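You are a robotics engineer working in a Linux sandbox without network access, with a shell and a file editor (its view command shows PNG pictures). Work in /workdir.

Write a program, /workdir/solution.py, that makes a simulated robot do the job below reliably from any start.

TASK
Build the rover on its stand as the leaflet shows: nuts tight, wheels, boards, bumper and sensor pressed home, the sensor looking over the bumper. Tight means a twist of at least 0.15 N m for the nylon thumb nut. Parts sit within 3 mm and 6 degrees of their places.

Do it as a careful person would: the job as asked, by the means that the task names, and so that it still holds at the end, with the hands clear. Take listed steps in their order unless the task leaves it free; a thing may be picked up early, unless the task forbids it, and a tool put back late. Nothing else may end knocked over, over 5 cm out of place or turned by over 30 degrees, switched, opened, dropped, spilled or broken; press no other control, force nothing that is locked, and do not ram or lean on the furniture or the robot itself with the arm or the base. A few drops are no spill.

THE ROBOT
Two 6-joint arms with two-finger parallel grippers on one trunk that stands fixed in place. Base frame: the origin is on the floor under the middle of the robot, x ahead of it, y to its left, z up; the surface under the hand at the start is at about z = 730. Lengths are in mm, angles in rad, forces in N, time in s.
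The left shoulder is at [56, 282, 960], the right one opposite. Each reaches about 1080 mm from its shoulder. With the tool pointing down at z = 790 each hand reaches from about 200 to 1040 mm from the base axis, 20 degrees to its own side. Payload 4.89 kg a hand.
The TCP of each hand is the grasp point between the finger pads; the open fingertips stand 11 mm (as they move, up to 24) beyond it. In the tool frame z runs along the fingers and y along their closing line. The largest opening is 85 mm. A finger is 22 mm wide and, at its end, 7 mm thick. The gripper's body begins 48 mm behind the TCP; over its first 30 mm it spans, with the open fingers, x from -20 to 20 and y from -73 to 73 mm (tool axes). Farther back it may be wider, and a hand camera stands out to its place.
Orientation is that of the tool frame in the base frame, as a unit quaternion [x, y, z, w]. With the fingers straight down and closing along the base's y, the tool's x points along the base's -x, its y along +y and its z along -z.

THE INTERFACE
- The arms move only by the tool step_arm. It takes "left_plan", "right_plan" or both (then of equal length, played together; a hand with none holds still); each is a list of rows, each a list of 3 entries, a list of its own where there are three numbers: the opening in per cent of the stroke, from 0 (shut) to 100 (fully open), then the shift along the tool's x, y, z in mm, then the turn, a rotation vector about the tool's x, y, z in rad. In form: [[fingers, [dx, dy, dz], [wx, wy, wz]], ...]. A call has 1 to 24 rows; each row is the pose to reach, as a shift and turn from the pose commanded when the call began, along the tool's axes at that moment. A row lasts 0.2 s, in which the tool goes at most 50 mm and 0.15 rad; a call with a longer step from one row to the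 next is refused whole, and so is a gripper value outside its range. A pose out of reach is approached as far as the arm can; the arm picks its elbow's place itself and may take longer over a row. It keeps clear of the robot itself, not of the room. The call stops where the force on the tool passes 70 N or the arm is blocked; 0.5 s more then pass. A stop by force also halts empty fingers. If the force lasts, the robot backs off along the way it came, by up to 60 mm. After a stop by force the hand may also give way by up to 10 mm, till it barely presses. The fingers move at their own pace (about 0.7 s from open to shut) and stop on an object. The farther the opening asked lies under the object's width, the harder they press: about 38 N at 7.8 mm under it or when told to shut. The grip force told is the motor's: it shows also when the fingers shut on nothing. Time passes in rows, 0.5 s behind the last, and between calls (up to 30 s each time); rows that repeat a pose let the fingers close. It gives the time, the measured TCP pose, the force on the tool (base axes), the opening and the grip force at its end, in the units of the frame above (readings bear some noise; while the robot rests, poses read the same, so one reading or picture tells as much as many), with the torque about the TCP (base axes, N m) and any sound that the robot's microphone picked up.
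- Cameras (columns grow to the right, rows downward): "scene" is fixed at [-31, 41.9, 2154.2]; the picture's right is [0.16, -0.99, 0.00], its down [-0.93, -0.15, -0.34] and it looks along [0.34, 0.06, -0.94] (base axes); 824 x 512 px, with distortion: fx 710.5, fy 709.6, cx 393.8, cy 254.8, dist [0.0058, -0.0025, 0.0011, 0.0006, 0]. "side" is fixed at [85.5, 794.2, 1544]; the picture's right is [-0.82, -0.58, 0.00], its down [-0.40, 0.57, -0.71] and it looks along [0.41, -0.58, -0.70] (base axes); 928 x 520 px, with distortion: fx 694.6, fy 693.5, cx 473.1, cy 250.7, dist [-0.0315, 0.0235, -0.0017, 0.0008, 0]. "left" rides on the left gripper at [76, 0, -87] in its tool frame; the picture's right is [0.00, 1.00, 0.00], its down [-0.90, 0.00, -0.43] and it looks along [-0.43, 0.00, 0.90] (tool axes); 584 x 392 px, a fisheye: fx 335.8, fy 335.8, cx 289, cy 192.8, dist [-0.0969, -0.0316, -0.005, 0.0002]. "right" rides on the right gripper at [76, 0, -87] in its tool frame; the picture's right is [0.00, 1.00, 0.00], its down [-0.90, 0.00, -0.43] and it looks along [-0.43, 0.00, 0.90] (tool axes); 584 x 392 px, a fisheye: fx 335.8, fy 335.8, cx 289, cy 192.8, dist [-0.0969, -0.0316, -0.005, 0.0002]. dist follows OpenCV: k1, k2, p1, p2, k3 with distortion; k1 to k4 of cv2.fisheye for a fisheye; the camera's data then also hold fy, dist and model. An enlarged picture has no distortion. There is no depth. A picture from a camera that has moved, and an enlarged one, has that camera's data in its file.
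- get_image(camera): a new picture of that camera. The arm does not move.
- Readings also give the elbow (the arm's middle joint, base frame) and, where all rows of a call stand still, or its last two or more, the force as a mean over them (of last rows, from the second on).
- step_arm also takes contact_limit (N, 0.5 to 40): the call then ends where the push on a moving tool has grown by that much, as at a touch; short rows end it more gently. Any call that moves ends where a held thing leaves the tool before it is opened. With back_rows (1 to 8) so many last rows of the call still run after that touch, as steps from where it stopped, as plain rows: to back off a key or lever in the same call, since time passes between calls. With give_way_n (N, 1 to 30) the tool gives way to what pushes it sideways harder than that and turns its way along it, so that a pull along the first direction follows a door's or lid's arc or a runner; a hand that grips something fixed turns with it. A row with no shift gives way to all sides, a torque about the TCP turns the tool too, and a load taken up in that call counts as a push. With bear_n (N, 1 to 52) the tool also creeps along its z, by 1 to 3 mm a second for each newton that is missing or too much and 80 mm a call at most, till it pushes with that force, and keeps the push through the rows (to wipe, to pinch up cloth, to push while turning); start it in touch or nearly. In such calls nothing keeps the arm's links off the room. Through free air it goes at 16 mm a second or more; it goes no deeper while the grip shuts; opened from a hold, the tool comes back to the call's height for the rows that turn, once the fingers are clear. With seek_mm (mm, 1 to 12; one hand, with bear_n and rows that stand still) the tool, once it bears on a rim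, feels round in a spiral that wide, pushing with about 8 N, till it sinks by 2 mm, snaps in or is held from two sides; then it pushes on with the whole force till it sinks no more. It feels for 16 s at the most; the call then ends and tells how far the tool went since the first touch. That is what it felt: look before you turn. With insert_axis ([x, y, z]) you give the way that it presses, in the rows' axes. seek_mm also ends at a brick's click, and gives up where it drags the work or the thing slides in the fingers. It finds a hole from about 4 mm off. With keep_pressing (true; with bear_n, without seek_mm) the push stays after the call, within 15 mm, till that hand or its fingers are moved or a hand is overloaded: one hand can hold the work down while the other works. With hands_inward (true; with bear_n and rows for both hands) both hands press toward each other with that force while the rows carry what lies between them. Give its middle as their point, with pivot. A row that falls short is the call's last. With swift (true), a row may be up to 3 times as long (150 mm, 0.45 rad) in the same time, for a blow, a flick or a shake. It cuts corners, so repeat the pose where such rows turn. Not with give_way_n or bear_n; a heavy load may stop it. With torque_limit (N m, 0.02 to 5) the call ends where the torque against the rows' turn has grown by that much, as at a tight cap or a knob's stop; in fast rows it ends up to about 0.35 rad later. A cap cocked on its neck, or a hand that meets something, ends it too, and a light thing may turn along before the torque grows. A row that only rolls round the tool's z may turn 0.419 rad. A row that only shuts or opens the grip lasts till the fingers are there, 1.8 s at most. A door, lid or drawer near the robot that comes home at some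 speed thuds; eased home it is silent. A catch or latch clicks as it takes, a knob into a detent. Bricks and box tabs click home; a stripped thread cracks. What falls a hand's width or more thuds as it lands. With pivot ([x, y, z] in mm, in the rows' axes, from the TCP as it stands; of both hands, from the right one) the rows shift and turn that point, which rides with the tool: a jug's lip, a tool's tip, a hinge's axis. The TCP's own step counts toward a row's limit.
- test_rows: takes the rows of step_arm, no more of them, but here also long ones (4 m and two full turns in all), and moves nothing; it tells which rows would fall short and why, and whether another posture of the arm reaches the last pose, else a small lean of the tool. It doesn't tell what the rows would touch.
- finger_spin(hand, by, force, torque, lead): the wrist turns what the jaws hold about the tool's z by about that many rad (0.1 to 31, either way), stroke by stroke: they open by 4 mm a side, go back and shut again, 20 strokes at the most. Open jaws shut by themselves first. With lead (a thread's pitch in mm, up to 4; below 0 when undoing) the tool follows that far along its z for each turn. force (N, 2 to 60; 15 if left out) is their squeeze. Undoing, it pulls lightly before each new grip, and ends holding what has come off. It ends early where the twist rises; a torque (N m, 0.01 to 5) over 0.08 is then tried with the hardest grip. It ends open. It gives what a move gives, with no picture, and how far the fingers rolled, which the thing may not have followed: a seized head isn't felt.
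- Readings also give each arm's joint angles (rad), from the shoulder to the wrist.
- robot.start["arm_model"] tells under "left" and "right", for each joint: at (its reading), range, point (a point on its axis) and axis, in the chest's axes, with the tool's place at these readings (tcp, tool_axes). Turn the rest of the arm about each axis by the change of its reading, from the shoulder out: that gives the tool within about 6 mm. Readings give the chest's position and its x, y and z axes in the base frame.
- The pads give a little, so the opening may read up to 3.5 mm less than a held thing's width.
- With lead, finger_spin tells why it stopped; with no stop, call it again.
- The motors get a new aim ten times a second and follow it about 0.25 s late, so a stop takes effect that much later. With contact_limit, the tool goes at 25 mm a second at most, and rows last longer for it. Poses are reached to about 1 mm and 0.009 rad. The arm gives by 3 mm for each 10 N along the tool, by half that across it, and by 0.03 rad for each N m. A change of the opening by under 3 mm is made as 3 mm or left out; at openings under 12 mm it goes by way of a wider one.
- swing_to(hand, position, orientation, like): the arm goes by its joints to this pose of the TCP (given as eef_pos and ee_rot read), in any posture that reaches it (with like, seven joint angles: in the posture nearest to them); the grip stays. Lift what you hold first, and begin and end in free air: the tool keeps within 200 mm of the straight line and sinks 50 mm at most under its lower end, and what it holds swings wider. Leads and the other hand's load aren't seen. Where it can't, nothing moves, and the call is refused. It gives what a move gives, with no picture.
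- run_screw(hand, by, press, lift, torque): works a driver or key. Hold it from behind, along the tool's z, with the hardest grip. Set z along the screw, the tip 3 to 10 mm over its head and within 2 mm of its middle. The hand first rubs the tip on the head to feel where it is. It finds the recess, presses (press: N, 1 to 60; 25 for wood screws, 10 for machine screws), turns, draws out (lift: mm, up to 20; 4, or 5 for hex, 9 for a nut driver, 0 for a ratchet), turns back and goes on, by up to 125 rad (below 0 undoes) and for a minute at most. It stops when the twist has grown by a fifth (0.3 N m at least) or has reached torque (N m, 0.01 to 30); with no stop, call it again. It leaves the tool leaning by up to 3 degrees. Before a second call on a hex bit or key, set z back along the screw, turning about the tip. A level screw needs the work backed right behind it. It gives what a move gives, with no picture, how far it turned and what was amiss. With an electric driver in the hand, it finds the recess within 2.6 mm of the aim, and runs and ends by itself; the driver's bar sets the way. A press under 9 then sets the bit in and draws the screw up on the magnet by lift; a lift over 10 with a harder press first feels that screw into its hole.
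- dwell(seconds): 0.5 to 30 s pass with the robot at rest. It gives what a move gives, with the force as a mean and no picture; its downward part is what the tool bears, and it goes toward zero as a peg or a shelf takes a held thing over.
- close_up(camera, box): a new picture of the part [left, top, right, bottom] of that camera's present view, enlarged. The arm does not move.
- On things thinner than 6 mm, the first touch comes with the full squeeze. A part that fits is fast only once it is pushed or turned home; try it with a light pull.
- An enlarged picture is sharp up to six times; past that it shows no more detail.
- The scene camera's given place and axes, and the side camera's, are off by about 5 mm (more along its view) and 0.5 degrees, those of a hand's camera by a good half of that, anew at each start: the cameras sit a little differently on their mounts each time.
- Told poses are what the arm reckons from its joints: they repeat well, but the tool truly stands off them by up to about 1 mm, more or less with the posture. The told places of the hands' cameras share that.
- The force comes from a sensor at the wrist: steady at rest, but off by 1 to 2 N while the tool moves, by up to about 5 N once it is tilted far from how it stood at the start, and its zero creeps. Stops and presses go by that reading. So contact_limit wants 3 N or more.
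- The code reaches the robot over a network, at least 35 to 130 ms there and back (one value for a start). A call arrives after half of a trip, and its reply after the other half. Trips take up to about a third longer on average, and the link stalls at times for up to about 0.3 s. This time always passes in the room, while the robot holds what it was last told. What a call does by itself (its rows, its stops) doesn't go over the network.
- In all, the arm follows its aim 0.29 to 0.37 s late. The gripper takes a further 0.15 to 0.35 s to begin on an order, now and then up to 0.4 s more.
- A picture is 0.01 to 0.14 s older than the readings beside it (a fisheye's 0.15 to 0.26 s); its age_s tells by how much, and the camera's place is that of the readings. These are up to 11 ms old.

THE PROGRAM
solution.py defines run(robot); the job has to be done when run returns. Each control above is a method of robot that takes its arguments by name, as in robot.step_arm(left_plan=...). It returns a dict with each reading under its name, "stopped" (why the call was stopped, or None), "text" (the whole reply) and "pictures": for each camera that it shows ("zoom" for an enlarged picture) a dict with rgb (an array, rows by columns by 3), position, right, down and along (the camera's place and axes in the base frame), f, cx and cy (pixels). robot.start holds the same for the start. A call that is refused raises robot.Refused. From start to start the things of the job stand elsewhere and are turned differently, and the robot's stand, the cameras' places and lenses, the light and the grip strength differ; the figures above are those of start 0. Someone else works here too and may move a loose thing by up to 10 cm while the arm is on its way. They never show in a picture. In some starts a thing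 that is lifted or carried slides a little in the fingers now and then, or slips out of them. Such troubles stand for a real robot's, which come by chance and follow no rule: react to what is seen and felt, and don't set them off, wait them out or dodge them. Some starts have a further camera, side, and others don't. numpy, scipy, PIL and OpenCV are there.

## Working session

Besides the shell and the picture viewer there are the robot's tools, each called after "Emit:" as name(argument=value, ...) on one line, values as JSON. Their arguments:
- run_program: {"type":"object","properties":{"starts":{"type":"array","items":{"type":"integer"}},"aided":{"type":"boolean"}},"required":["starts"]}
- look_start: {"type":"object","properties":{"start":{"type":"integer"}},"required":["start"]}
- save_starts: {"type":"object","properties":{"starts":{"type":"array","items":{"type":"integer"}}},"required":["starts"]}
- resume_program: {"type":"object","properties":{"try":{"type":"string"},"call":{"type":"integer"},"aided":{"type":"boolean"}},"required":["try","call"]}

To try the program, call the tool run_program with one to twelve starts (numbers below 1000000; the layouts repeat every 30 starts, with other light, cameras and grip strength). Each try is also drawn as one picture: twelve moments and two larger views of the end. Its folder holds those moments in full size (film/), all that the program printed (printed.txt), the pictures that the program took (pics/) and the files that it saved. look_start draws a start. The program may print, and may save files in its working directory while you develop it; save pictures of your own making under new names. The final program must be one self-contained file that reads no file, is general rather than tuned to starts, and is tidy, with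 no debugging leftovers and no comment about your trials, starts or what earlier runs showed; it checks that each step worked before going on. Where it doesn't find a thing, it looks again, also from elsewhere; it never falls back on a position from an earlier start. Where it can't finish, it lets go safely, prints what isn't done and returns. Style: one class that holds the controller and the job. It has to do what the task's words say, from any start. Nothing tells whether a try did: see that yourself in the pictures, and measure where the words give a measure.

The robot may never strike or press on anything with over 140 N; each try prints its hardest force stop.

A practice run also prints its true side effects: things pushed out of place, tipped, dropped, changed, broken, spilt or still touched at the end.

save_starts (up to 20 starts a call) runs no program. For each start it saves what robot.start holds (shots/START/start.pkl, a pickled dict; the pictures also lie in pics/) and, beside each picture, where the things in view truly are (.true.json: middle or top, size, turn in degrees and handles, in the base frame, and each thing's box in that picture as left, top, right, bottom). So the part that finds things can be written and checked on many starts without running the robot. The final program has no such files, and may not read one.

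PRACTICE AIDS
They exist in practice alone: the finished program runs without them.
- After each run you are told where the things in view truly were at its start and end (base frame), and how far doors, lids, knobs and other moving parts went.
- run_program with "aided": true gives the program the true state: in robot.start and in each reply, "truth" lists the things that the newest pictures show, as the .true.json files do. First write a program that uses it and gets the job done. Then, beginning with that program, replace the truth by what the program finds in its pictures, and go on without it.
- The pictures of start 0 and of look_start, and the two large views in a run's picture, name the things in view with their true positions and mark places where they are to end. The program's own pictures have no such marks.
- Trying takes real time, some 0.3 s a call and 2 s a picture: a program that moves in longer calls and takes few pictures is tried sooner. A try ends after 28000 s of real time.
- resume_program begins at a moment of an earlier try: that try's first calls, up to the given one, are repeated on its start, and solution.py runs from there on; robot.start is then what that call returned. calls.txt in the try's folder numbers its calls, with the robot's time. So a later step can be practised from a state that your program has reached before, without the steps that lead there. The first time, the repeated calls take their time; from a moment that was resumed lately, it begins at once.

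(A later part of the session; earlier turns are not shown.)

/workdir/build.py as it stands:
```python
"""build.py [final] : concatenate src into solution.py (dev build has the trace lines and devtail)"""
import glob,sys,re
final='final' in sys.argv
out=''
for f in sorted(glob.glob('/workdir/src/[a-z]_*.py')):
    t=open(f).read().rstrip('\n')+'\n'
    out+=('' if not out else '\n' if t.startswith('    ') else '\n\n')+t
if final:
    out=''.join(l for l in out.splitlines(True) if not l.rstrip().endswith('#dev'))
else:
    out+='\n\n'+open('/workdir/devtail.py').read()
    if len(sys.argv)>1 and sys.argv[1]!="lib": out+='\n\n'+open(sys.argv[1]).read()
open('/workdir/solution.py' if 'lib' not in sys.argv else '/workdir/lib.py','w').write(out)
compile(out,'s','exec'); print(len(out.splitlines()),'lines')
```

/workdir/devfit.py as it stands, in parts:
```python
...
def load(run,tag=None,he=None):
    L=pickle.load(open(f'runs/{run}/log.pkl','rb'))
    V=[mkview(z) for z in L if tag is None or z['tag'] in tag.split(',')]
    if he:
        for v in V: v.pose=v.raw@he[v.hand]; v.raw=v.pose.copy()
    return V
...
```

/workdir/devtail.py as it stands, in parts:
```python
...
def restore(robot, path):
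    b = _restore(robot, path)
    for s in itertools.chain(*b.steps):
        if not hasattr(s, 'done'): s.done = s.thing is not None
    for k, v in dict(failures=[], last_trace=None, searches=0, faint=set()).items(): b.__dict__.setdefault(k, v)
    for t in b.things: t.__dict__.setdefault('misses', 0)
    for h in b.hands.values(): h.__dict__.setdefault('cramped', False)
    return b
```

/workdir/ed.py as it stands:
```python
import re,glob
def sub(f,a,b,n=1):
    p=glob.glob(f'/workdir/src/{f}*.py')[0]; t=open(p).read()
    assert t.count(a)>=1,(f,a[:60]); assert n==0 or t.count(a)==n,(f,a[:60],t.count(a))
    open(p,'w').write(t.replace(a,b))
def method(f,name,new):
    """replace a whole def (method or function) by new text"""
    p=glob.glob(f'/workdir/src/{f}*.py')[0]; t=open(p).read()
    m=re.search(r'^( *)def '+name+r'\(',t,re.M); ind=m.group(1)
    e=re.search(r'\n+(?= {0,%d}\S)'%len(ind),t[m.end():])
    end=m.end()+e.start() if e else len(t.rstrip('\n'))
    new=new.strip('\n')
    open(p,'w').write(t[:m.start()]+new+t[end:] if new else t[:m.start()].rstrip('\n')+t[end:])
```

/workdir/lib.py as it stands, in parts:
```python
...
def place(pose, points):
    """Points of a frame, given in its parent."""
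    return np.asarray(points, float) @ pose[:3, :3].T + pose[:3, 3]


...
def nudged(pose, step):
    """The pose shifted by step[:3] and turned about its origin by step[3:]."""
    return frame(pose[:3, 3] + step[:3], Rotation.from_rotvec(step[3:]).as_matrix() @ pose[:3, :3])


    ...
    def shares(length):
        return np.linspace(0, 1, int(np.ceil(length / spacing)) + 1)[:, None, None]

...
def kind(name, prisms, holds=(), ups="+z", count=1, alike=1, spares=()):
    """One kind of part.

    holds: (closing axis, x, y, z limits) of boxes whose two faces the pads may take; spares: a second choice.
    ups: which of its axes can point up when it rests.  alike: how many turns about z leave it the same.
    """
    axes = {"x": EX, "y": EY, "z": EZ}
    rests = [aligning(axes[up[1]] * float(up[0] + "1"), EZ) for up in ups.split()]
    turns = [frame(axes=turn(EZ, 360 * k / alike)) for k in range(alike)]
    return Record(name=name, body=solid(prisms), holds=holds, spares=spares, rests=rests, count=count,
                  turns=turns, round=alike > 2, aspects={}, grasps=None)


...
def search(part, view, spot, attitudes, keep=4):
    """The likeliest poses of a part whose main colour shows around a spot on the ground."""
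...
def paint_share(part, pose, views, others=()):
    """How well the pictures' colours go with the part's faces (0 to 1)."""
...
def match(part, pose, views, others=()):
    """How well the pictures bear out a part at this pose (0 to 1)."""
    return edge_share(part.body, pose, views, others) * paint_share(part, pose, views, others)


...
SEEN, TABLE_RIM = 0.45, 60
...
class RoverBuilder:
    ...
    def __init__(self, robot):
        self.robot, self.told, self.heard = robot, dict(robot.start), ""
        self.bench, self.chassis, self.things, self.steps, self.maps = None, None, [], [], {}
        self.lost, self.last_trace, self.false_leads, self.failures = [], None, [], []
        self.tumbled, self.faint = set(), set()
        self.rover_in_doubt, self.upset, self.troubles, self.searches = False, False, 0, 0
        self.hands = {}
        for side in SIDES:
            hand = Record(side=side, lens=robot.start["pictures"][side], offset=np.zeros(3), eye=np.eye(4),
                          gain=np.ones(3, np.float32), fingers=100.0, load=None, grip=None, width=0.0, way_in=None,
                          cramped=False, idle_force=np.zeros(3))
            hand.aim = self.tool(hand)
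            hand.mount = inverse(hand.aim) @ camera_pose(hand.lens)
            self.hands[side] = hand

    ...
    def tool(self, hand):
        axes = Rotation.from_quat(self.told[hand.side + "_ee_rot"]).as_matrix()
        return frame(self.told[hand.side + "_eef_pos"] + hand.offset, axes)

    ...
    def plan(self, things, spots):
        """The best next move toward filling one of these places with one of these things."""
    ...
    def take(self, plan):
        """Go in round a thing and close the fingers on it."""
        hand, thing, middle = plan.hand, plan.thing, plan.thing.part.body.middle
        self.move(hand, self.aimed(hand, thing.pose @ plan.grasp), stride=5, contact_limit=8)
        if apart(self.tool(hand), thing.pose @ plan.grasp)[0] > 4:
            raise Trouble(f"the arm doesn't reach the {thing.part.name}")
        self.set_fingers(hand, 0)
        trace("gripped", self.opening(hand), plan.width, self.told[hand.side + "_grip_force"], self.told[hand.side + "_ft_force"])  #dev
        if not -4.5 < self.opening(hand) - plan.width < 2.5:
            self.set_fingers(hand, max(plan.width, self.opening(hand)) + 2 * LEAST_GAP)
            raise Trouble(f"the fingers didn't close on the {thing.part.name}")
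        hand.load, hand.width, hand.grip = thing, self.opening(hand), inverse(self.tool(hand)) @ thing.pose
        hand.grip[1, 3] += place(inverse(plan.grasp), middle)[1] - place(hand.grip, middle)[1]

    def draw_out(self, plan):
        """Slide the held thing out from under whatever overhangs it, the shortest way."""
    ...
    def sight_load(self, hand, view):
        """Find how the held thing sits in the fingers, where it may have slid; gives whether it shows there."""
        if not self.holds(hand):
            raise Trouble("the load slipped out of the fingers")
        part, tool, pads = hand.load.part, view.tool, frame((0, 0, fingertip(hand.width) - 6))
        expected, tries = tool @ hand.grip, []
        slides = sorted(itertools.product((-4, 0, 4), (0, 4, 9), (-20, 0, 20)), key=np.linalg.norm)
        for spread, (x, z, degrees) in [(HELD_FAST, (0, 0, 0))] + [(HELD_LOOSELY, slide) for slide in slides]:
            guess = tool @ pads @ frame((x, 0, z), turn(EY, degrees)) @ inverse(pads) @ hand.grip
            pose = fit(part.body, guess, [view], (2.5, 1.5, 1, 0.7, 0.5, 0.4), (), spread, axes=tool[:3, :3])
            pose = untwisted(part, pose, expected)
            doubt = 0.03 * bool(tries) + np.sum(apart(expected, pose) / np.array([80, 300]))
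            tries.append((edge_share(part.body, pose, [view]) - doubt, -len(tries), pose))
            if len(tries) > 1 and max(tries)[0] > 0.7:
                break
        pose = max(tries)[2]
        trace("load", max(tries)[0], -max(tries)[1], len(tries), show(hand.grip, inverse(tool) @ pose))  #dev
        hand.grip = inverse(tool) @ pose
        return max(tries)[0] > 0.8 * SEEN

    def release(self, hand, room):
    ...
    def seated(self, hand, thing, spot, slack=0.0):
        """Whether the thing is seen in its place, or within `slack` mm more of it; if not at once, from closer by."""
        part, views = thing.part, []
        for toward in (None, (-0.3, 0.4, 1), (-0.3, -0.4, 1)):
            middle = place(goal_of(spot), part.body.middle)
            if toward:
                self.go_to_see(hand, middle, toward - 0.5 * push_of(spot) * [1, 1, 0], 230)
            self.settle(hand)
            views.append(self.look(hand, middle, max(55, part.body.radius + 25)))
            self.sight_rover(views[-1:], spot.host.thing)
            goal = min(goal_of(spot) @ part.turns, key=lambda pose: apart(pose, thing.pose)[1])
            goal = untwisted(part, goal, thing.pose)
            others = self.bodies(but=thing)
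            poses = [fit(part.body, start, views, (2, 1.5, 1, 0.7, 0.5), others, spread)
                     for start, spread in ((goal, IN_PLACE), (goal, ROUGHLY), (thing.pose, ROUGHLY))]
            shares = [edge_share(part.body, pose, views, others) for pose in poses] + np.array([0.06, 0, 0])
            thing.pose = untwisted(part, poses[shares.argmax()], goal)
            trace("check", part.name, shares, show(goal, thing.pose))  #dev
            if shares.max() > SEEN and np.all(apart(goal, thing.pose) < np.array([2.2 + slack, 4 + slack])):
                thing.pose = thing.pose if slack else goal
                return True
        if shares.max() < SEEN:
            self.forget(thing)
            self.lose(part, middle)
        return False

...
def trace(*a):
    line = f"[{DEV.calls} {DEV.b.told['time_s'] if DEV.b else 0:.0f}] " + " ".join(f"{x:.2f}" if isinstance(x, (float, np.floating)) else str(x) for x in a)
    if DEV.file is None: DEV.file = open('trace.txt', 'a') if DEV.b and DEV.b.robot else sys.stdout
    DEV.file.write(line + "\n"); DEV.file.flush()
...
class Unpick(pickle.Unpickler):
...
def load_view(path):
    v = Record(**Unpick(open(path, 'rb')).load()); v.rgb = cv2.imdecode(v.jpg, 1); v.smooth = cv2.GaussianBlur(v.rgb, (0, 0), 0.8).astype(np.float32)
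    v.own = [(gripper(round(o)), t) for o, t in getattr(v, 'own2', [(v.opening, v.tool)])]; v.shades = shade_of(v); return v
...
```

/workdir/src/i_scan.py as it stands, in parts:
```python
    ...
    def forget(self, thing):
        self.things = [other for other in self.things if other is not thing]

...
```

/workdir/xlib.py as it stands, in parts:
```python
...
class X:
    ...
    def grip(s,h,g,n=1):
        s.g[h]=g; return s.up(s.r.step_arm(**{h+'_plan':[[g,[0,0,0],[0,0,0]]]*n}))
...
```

View /workdir/v/a.png

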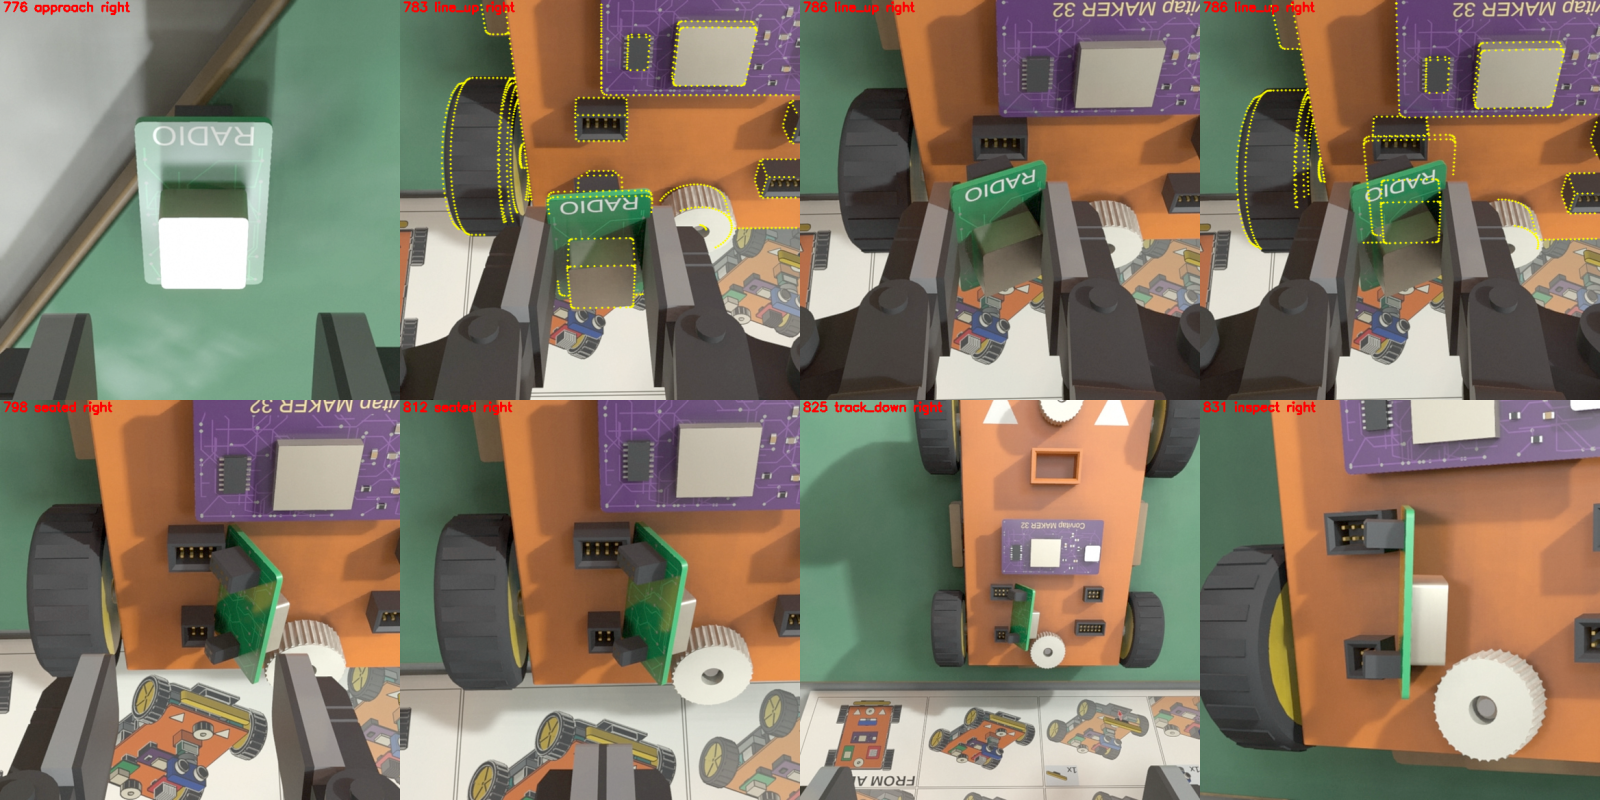

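```bash
cd /workdir && cat > t46.py <<'EOF'
import glob,re,collections,numpy as np
L=collections.defaultdict(list); C=collections.defaultdict(list)
for f in sorted(glob.glob('runs/029_*/trace.txt')+glob.glob('runs/03[0-2]_*/trace.txt')):
    part=None; lines=open(f).read().splitlines()
    for i,l in enumerate(lines):
        m=re.search(r'PLAN (.*?) (left|right)',l)
        if m: part=m.group(1)
        m=re.match(r'\[(\d+) \d+\] load ([-\d.]+) (\d+) (\d+)',l)
        if m: L[part].append((float(m.group(2)),f[5:16],int(m.group(1)),'L' if i+1<len(lines) and ' rover ' in lines[i+1] else 'o'))
        m=re.match(r'\[(\d+) \d+\] check (.*?) \[(.*?)\] \[(.*?)\]',l)
        if m: C[m.group(2)].append((max(map(float,m.group(3).split())),f[5:16],int(m.group(1)),np.abs(np.array(m.group(4).split(),float)).max().round(1)))
for p,v in L.items():
    v.sort(); print(p,len(v),'med',v[len(v)//2][0],[(a,b[:3]+b[9:],c,d) for a,b,c,d in v[:6]])
print()
for p,v in C.items():
    v.sort(); print(p,len(v),'med',v[len(v)//2][0],[(a,b[:3]+b[9:],c,float(d)) for a,b,c,d in v[:6]])
EOF
python3 t46.py
```

```text
battery 73 med 0.98 [(0.84, '02934', 95, 'L'), (0.91, '03146', 91, 'L'), (0.95, '03152', 137, 'L'), (0.95, '03261', 138, 'L'), (0.96, '02933', 90, 'L'), (0.96, '02934', 92, 'L')]
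motor 319 med 0.9 [(0.71, '02932', 255, 'L'), (0.77, '03042', 174, 'L'), (0.78, '03265', 175, 'L'), (0.79, '03041', 259, 'o'), (0.8, '02934', 180, 'L'), (0.8, '03146', 181, 'L')]
motor driver 79 med 0.89 [(0.62, '03148', 786, 'L'), (0.64, '03148', 789, 'L'), (0.72, '03148', 792, 'L'), (0.72, '03148', 800, 'L'), (0.72, '03148', 803, 'L'), (0.72, '03148', 809, 'L')]
wheel 282 med 0.82 [(0.45, '03258', 329, 'L'), (0.49, '03043', 391, 'L'), (0.52, '03258', 332, 'L'), (0.53, '03043', 394, 'L'), (0.53, '03043', 402, 'L'), (0.53, '03265', 335, 'L')]
deck 68 med 0.87 [(0.8, '03151', 429, 'L'), (0.81, '02933', 404, 'L'), (0.82, '03145', 397, 'L'), (0.82, '03150', 426, 'L'), (0.82, '03265', 420, 'L'), (0.83, '02933', 407, 'L')]
nut 165 med 0.88 [(0.54, '02934', 241, 'o'), (0.56, '03261', 673, 'L'), (0.57, '03042', 522, 'L'), (0.62, '03042', 317, 'o'), (0.62, '03261', 336, 'o'), (0.63, '03260', 553, 'L')]
controller 67 med 0.88 [(0.72, '03261', 792, 'L'), (0.78, '03042', 816, 'L'), (0.79, '03042', 819, 'L'), (0.79, '03262', 753, 'L'), (0.79, '03262', 756, 'L'), (0.81, '03145', 709, 'L')]
receiver 86 med 0.85 [(0.39, '03262', 786, 'L'), (0.52, '03149', 735, 'L'), (0.56, '03037', 960, 'L'), (0.57, '03037', 963, 'L'), (0.57, '03041', 825, 'L'), (0.6, '03041', 828, 'L')]
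servo 83 med 0.87 [(0.72, '03256', 925, 'L'), (0.72, '03264', 812, 'L'), (0.76, '03145', 791, 'L'), (0.77, '03264', 815, 'L'), (0.78, '02932', 820, 'o'), (0.78, '03263', 751, 'L')]
sensor 81 med 0.95 [(0.84, '02933', 782, 'o'), (0.84, '02935', 821, 'L'), (0.85, '02935', 818, 'L'), (0.85, '03265', 821, 'L'), (0.87, '03038', 275, 'o'), (0.88, '03265', 824, 'L')]
bumper 67 med 0.94 [(0.89, '03040', 870, 'L'), (0.89, '03145', 840, 'L'), (0.9, '03040', 873, 'L'), (0.9, '03043', 895, 'L'), (0.9, '03147', 878, 'L'), (0.9, '03148', 942, 'L')]

battery 35 med 1.04 [(1.01, '03040', 103, 0.2), (1.01, '03148', 102, 0.3), (1.02, '02933', 101, 0.2), (1.02, '03036', 102, 0.4), (1.02, '03043', 101, 0.3), (1.02, '03150', 102, 0.2)]
motor 138 med 0.98 [(0.92, '03040', 194, 0.2), (0.93, '03036', 199, 0.4), (0.93, '03147', 273, 0.1), (0.93, '03149', 157, 0.1), (0.94, '03040', 146, 0.1), (0.94, '03041', 241, 0.2)]
deck 34 med 0.96 [(0.92, '02935', 420, 0.4), (0.93, '02933', 415, 0.5), (0.93, '03039', 410, 0.4), (0.94, '03040', 447, 0.6), (0.94, '03146', 412, 0.4), (0.94, '03150', 437, 0.4)]
servo 33 med 0.99 [(0.93, '03266', 826, 0.2), (0.96, '02933', 768, 0.2), (0.96, '03148', 904, 0.1), (0.97, '03041', 929, 0.2), (0.97, '03150', 832, 0.1), (0.97, '03256', 936, 0.1)]
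bumper 33 med 1.0 [(0.97, '03039', 849, 4.4), (0.97, '03147', 884, 2.2), (0.97, '03150', 885, 2.2), (0.98, '02935', 851, 1.5), (0.98, '03042', 963, 1.4), (0.98, '03151', 848, 1.9)]
receiver 5 med 0.45 [(0.37, '03262', 820, 8.1), (0.38, '03262', 816, 4.0), (0.45, '03262', 812, 3.7), (0.49, '03262', 798, 3.6), (0.96, '03041', 863, 2.0)]
motor driver 2 med 0.74 [(0.74, '03148', 822, 4.8), (0.74, '03148', 836, 5.3)]
wheel 1 med 0.59 [(0.59, '03258', 342, 2.4)]
```

```bash
cd /workdir && cat > t47.py <<'EOF'
exec(open('/workdir/lib.py').read())
import glob,re,collections
drops=[]
for f in sorted(glob.glob('runs/029_*/trace.txt')+glob.glob('runs/03[0-2]_*/trace.txt')):
    best=None
    for l in open(f).read().splitlines():
        m=re.search(r'PLAN (.*?) (left|right)',l)
        if m: part=m.group(1)
        if ' gripped ' in l: best=None
        m=re.match(r'\[(\d+) \d+\] load ([-\d.]+) (\d+) (\d+)',l)
        if m:
            s=float(m.group(2))
            if best is not None: drops.append((round(s/best,2),s,part,f[5:16],int(m.group(1))))
            best=max(best or 0,s)
drops.sort(); print(len(drops)); [print(d) for d in drops[:10]]
rows=[]
for d in sorted(glob.glob('runs/03[12]_*')):
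    fs=sorted(glob.glob(d+'/views/*.pkl'))
    tr={int(m.group(1)):m for m in re.finditer(r'\[(\d+) \d+\] load ([-\d.]+) \d+ \d+ \[(.*?)\]',open(d+'/trace.txt').read())}
    for f in fs:
        n=int(f[-8:-4])
        if n in tr and float(tr[n].group(2))<0.75:
            v=load_view(f); step=np.array(tr[n].group(3).split(),float)/[1,1,1,57.3,57.3,57.3]
            pose=v.tool@nudged(v.grip,step)
            rows.append((round(float(paint_share(v.load.part,pose,[v])),2),float(tr[n].group(2)),v.load.part.name,d[5:],n,v.opening))
rows.sort(); print(len(rows)); [print(r) for r in rows[:14]]; print([r for r in rows if r[3]=='032_start62'])
EOF
python3 t47.py
```

```text
636
(0.54, 0.39, 'receiver', '032_start62', 786)
(0.88, 0.84, 'battery', '029_start34', 95)
(0.89, 0.79, 'nut', '030_start41', 487)
(0.89, 0.84, 'nut', '031_start54', 595)
(0.91, 0.73, 'nut', '031_start52', 491)
(0.91, 0.8, 'motor', '031_start49', 124)
(0.91, 0.86, 'nut', '030_start38', 480)
(0.91, 0.86, 'nut', '030_start38', 483)
(0.92, 0.8, 'nut', '030_start40', 471)
(0.92, 0.86, 'nut', '030_start40', 588)
40
(0.49, 0.63, 'nut', '032_start60', 553, 22.6)
(0.49, 0.73, 'receiver', '031_start52', 761, 24.1)
(0.5, 0.65, 'nut', '032_start60', 556, 22.6)
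(0.5, 0.72, 'nut', '031_start51', 460, 22.9)
(0.51, 0.71, 'receiver', '031_start53', 754, 23.9)
(0.52, 0.39, 'receiver', '032_start62', 786, 22.6)
(0.52, 0.74, 'nut', '031_start47', 492, 22.8)
(0.53, 0.71, 'nut', '031_start54', 460, 23.8)
(0.53, 0.73, 'nut', '031_start52', 491, 23.5)
(0.54, 0.64, 'nut', '031_start51', 281, 23.2)
(0.56, 0.67, 'nut', '031_start51', 463, 22.9)
(0.56, 0.72, 'servo', '032_start56', 925, 12.4)
(0.58, 0.65, 'receiver', '032_start65', 710, 24.0)
(0.58, 0.72, 'servo', '032_start64', 812, 12.4)
[(0.52, 0.39, 'receiver', '032_start62', 786, 22.6), (0.62, 0.72, 'receiver', '032_start62', 783, 24.1)]
```

```bash
cd /workdir && cat > t48.py <<'EOF'
exec(open('/workdir/lib.py').read())
import glob,re,collections
rows=[]
for d in sorted(glob.glob('runs/03[0-2]_*')):
    w=None
    for l in open(d+'/trace.txt').read().splitlines():
        m=re.match(r'\[(\d+) \d+\] gripped ([\d.]+)',l)
        if m: w=float(m.group(2))
        m=re.match(r'\[(\d+) \d+\] load ([-\d.]+)',l)
        if m:
            v=Record(**Unpick(open(f'{d}/views/{int(m.group(1)):04d}.pkl','rb')).load())
            rows.append((round(abs(v.opening-w),1),v.opening,w,float(m.group(2)),v.load.part.name,d[5:],int(m.group(1))))
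rows.sort(reverse=True); print(len(rows)); [print(r) for r in rows[:16]]
EOF
python3 t48.py
```

```text
1211
(1.5, 22.6, 24.1, 0.39, 'receiver', '032_start62', 786)
(1.3, 54.7, 56.0, 0.8, 'wheel', '031_start50', 402)
(1.3, 54.7, 56.0, 0.78, 'wheel', '031_start50', 399)
(1.1, 54.8, 55.9, 0.78, 'wheel', '032_start62', 410)
(1.1, 54.8, 55.9, 0.77, 'wheel', '032_start62', 407)
(1.0, 55.0, 56.0, 0.79, 'wheel', '031_start44', 411)
(1.0, 55.0, 56.0, 0.76, 'wheel', '031_start44', 408)
(1.0, 54.7, 55.7, 0.82, 'wheel', '030_start42', 367)
(0.9, 22.0, 22.9, 0.9, 'nut', '032_start65', 454)
(0.9, 22.0, 22.9, 0.9, 'nut', '032_start65', 451)
(0.8, 54.8, 55.6, 0.82, 'wheel', '032_start56', 348)
(0.8, 54.8, 55.6, 0.82, 'wheel', '032_start56', 345)
(0.8, 21.8, 22.6, 0.93, 'nut', '030_start43', 509)
(0.8, 21.8, 22.6, 0.9, 'nut', '030_start43', 636)
(0.8, 21.8, 22.6, 0.9, 'nut', '030_start43', 633)
(0.8, 21.8, 22.6, 0.89, 'nut', '030_start43', 512)
```

```bash
cd /workdir && python3 - <<'EOF'
from ed import *
sub('b','''    ups: which of its axes can point up when it rests.  alike: how many turns about z leave it the same.
''','''    ups: which of its axes can point up when it rests.  alike: how many turns about z leave it the same.
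    Its `plain` is the least share of its edges that a close picture bears out.
''')
sub('b','''turns=turns, round=alike > 2, aspects={}, grasps=None)''','''turns=turns, round=alike > 2, plain=0.47 if alike > 2 else 0.6, aspects={}, grasps=None)''')
sub('g','''cramped=False, idle_force=np.zeros(3))''','''cramped=False, clearest=0.0, idle_force=np.zeros(3))''')
sub('k','''        hand.grip[1, 3] += place(inverse(plan.grasp), middle)[1] - place(hand.grip, middle)[1]
''','''        hand.grip[1, 3] += place(inverse(plan.grasp), middle)[1] - place(hand.grip, middle)[1]
        hand.clearest = thing.part.plain
''')
sub('k','''        pose = max(tries)[2]
''','''        share, _, pose = max(tries)
''')
sub('k','''        hand.grip = inverse(tool) @ pose
        return max(tries)[0] > 0.8 * SEEN
''','''        hand.grip, hand.clearest = inverse(tool) @ pose, max(hand.clearest, share)
        return share > 0.75 * hand.clearest
''')
sub('k','''            if shares.max() > SEEN and np.all(''','''            if shares.max() > part.plain and np.all(''')
sub('k','''        if shares.max() < SEEN:
            self.forget(thing)''','''        if shares.max() < part.plain:
            self.forget(thing)''')
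EOF
sed -i "s/h.__dict__.setdefault('cramped', False)/h.__dict__.setdefault('cramped', False); h.__dict__.setdefault('clearest', 0.5)/" devtail.py
python3 build.py
```

```text
2552 lines
```

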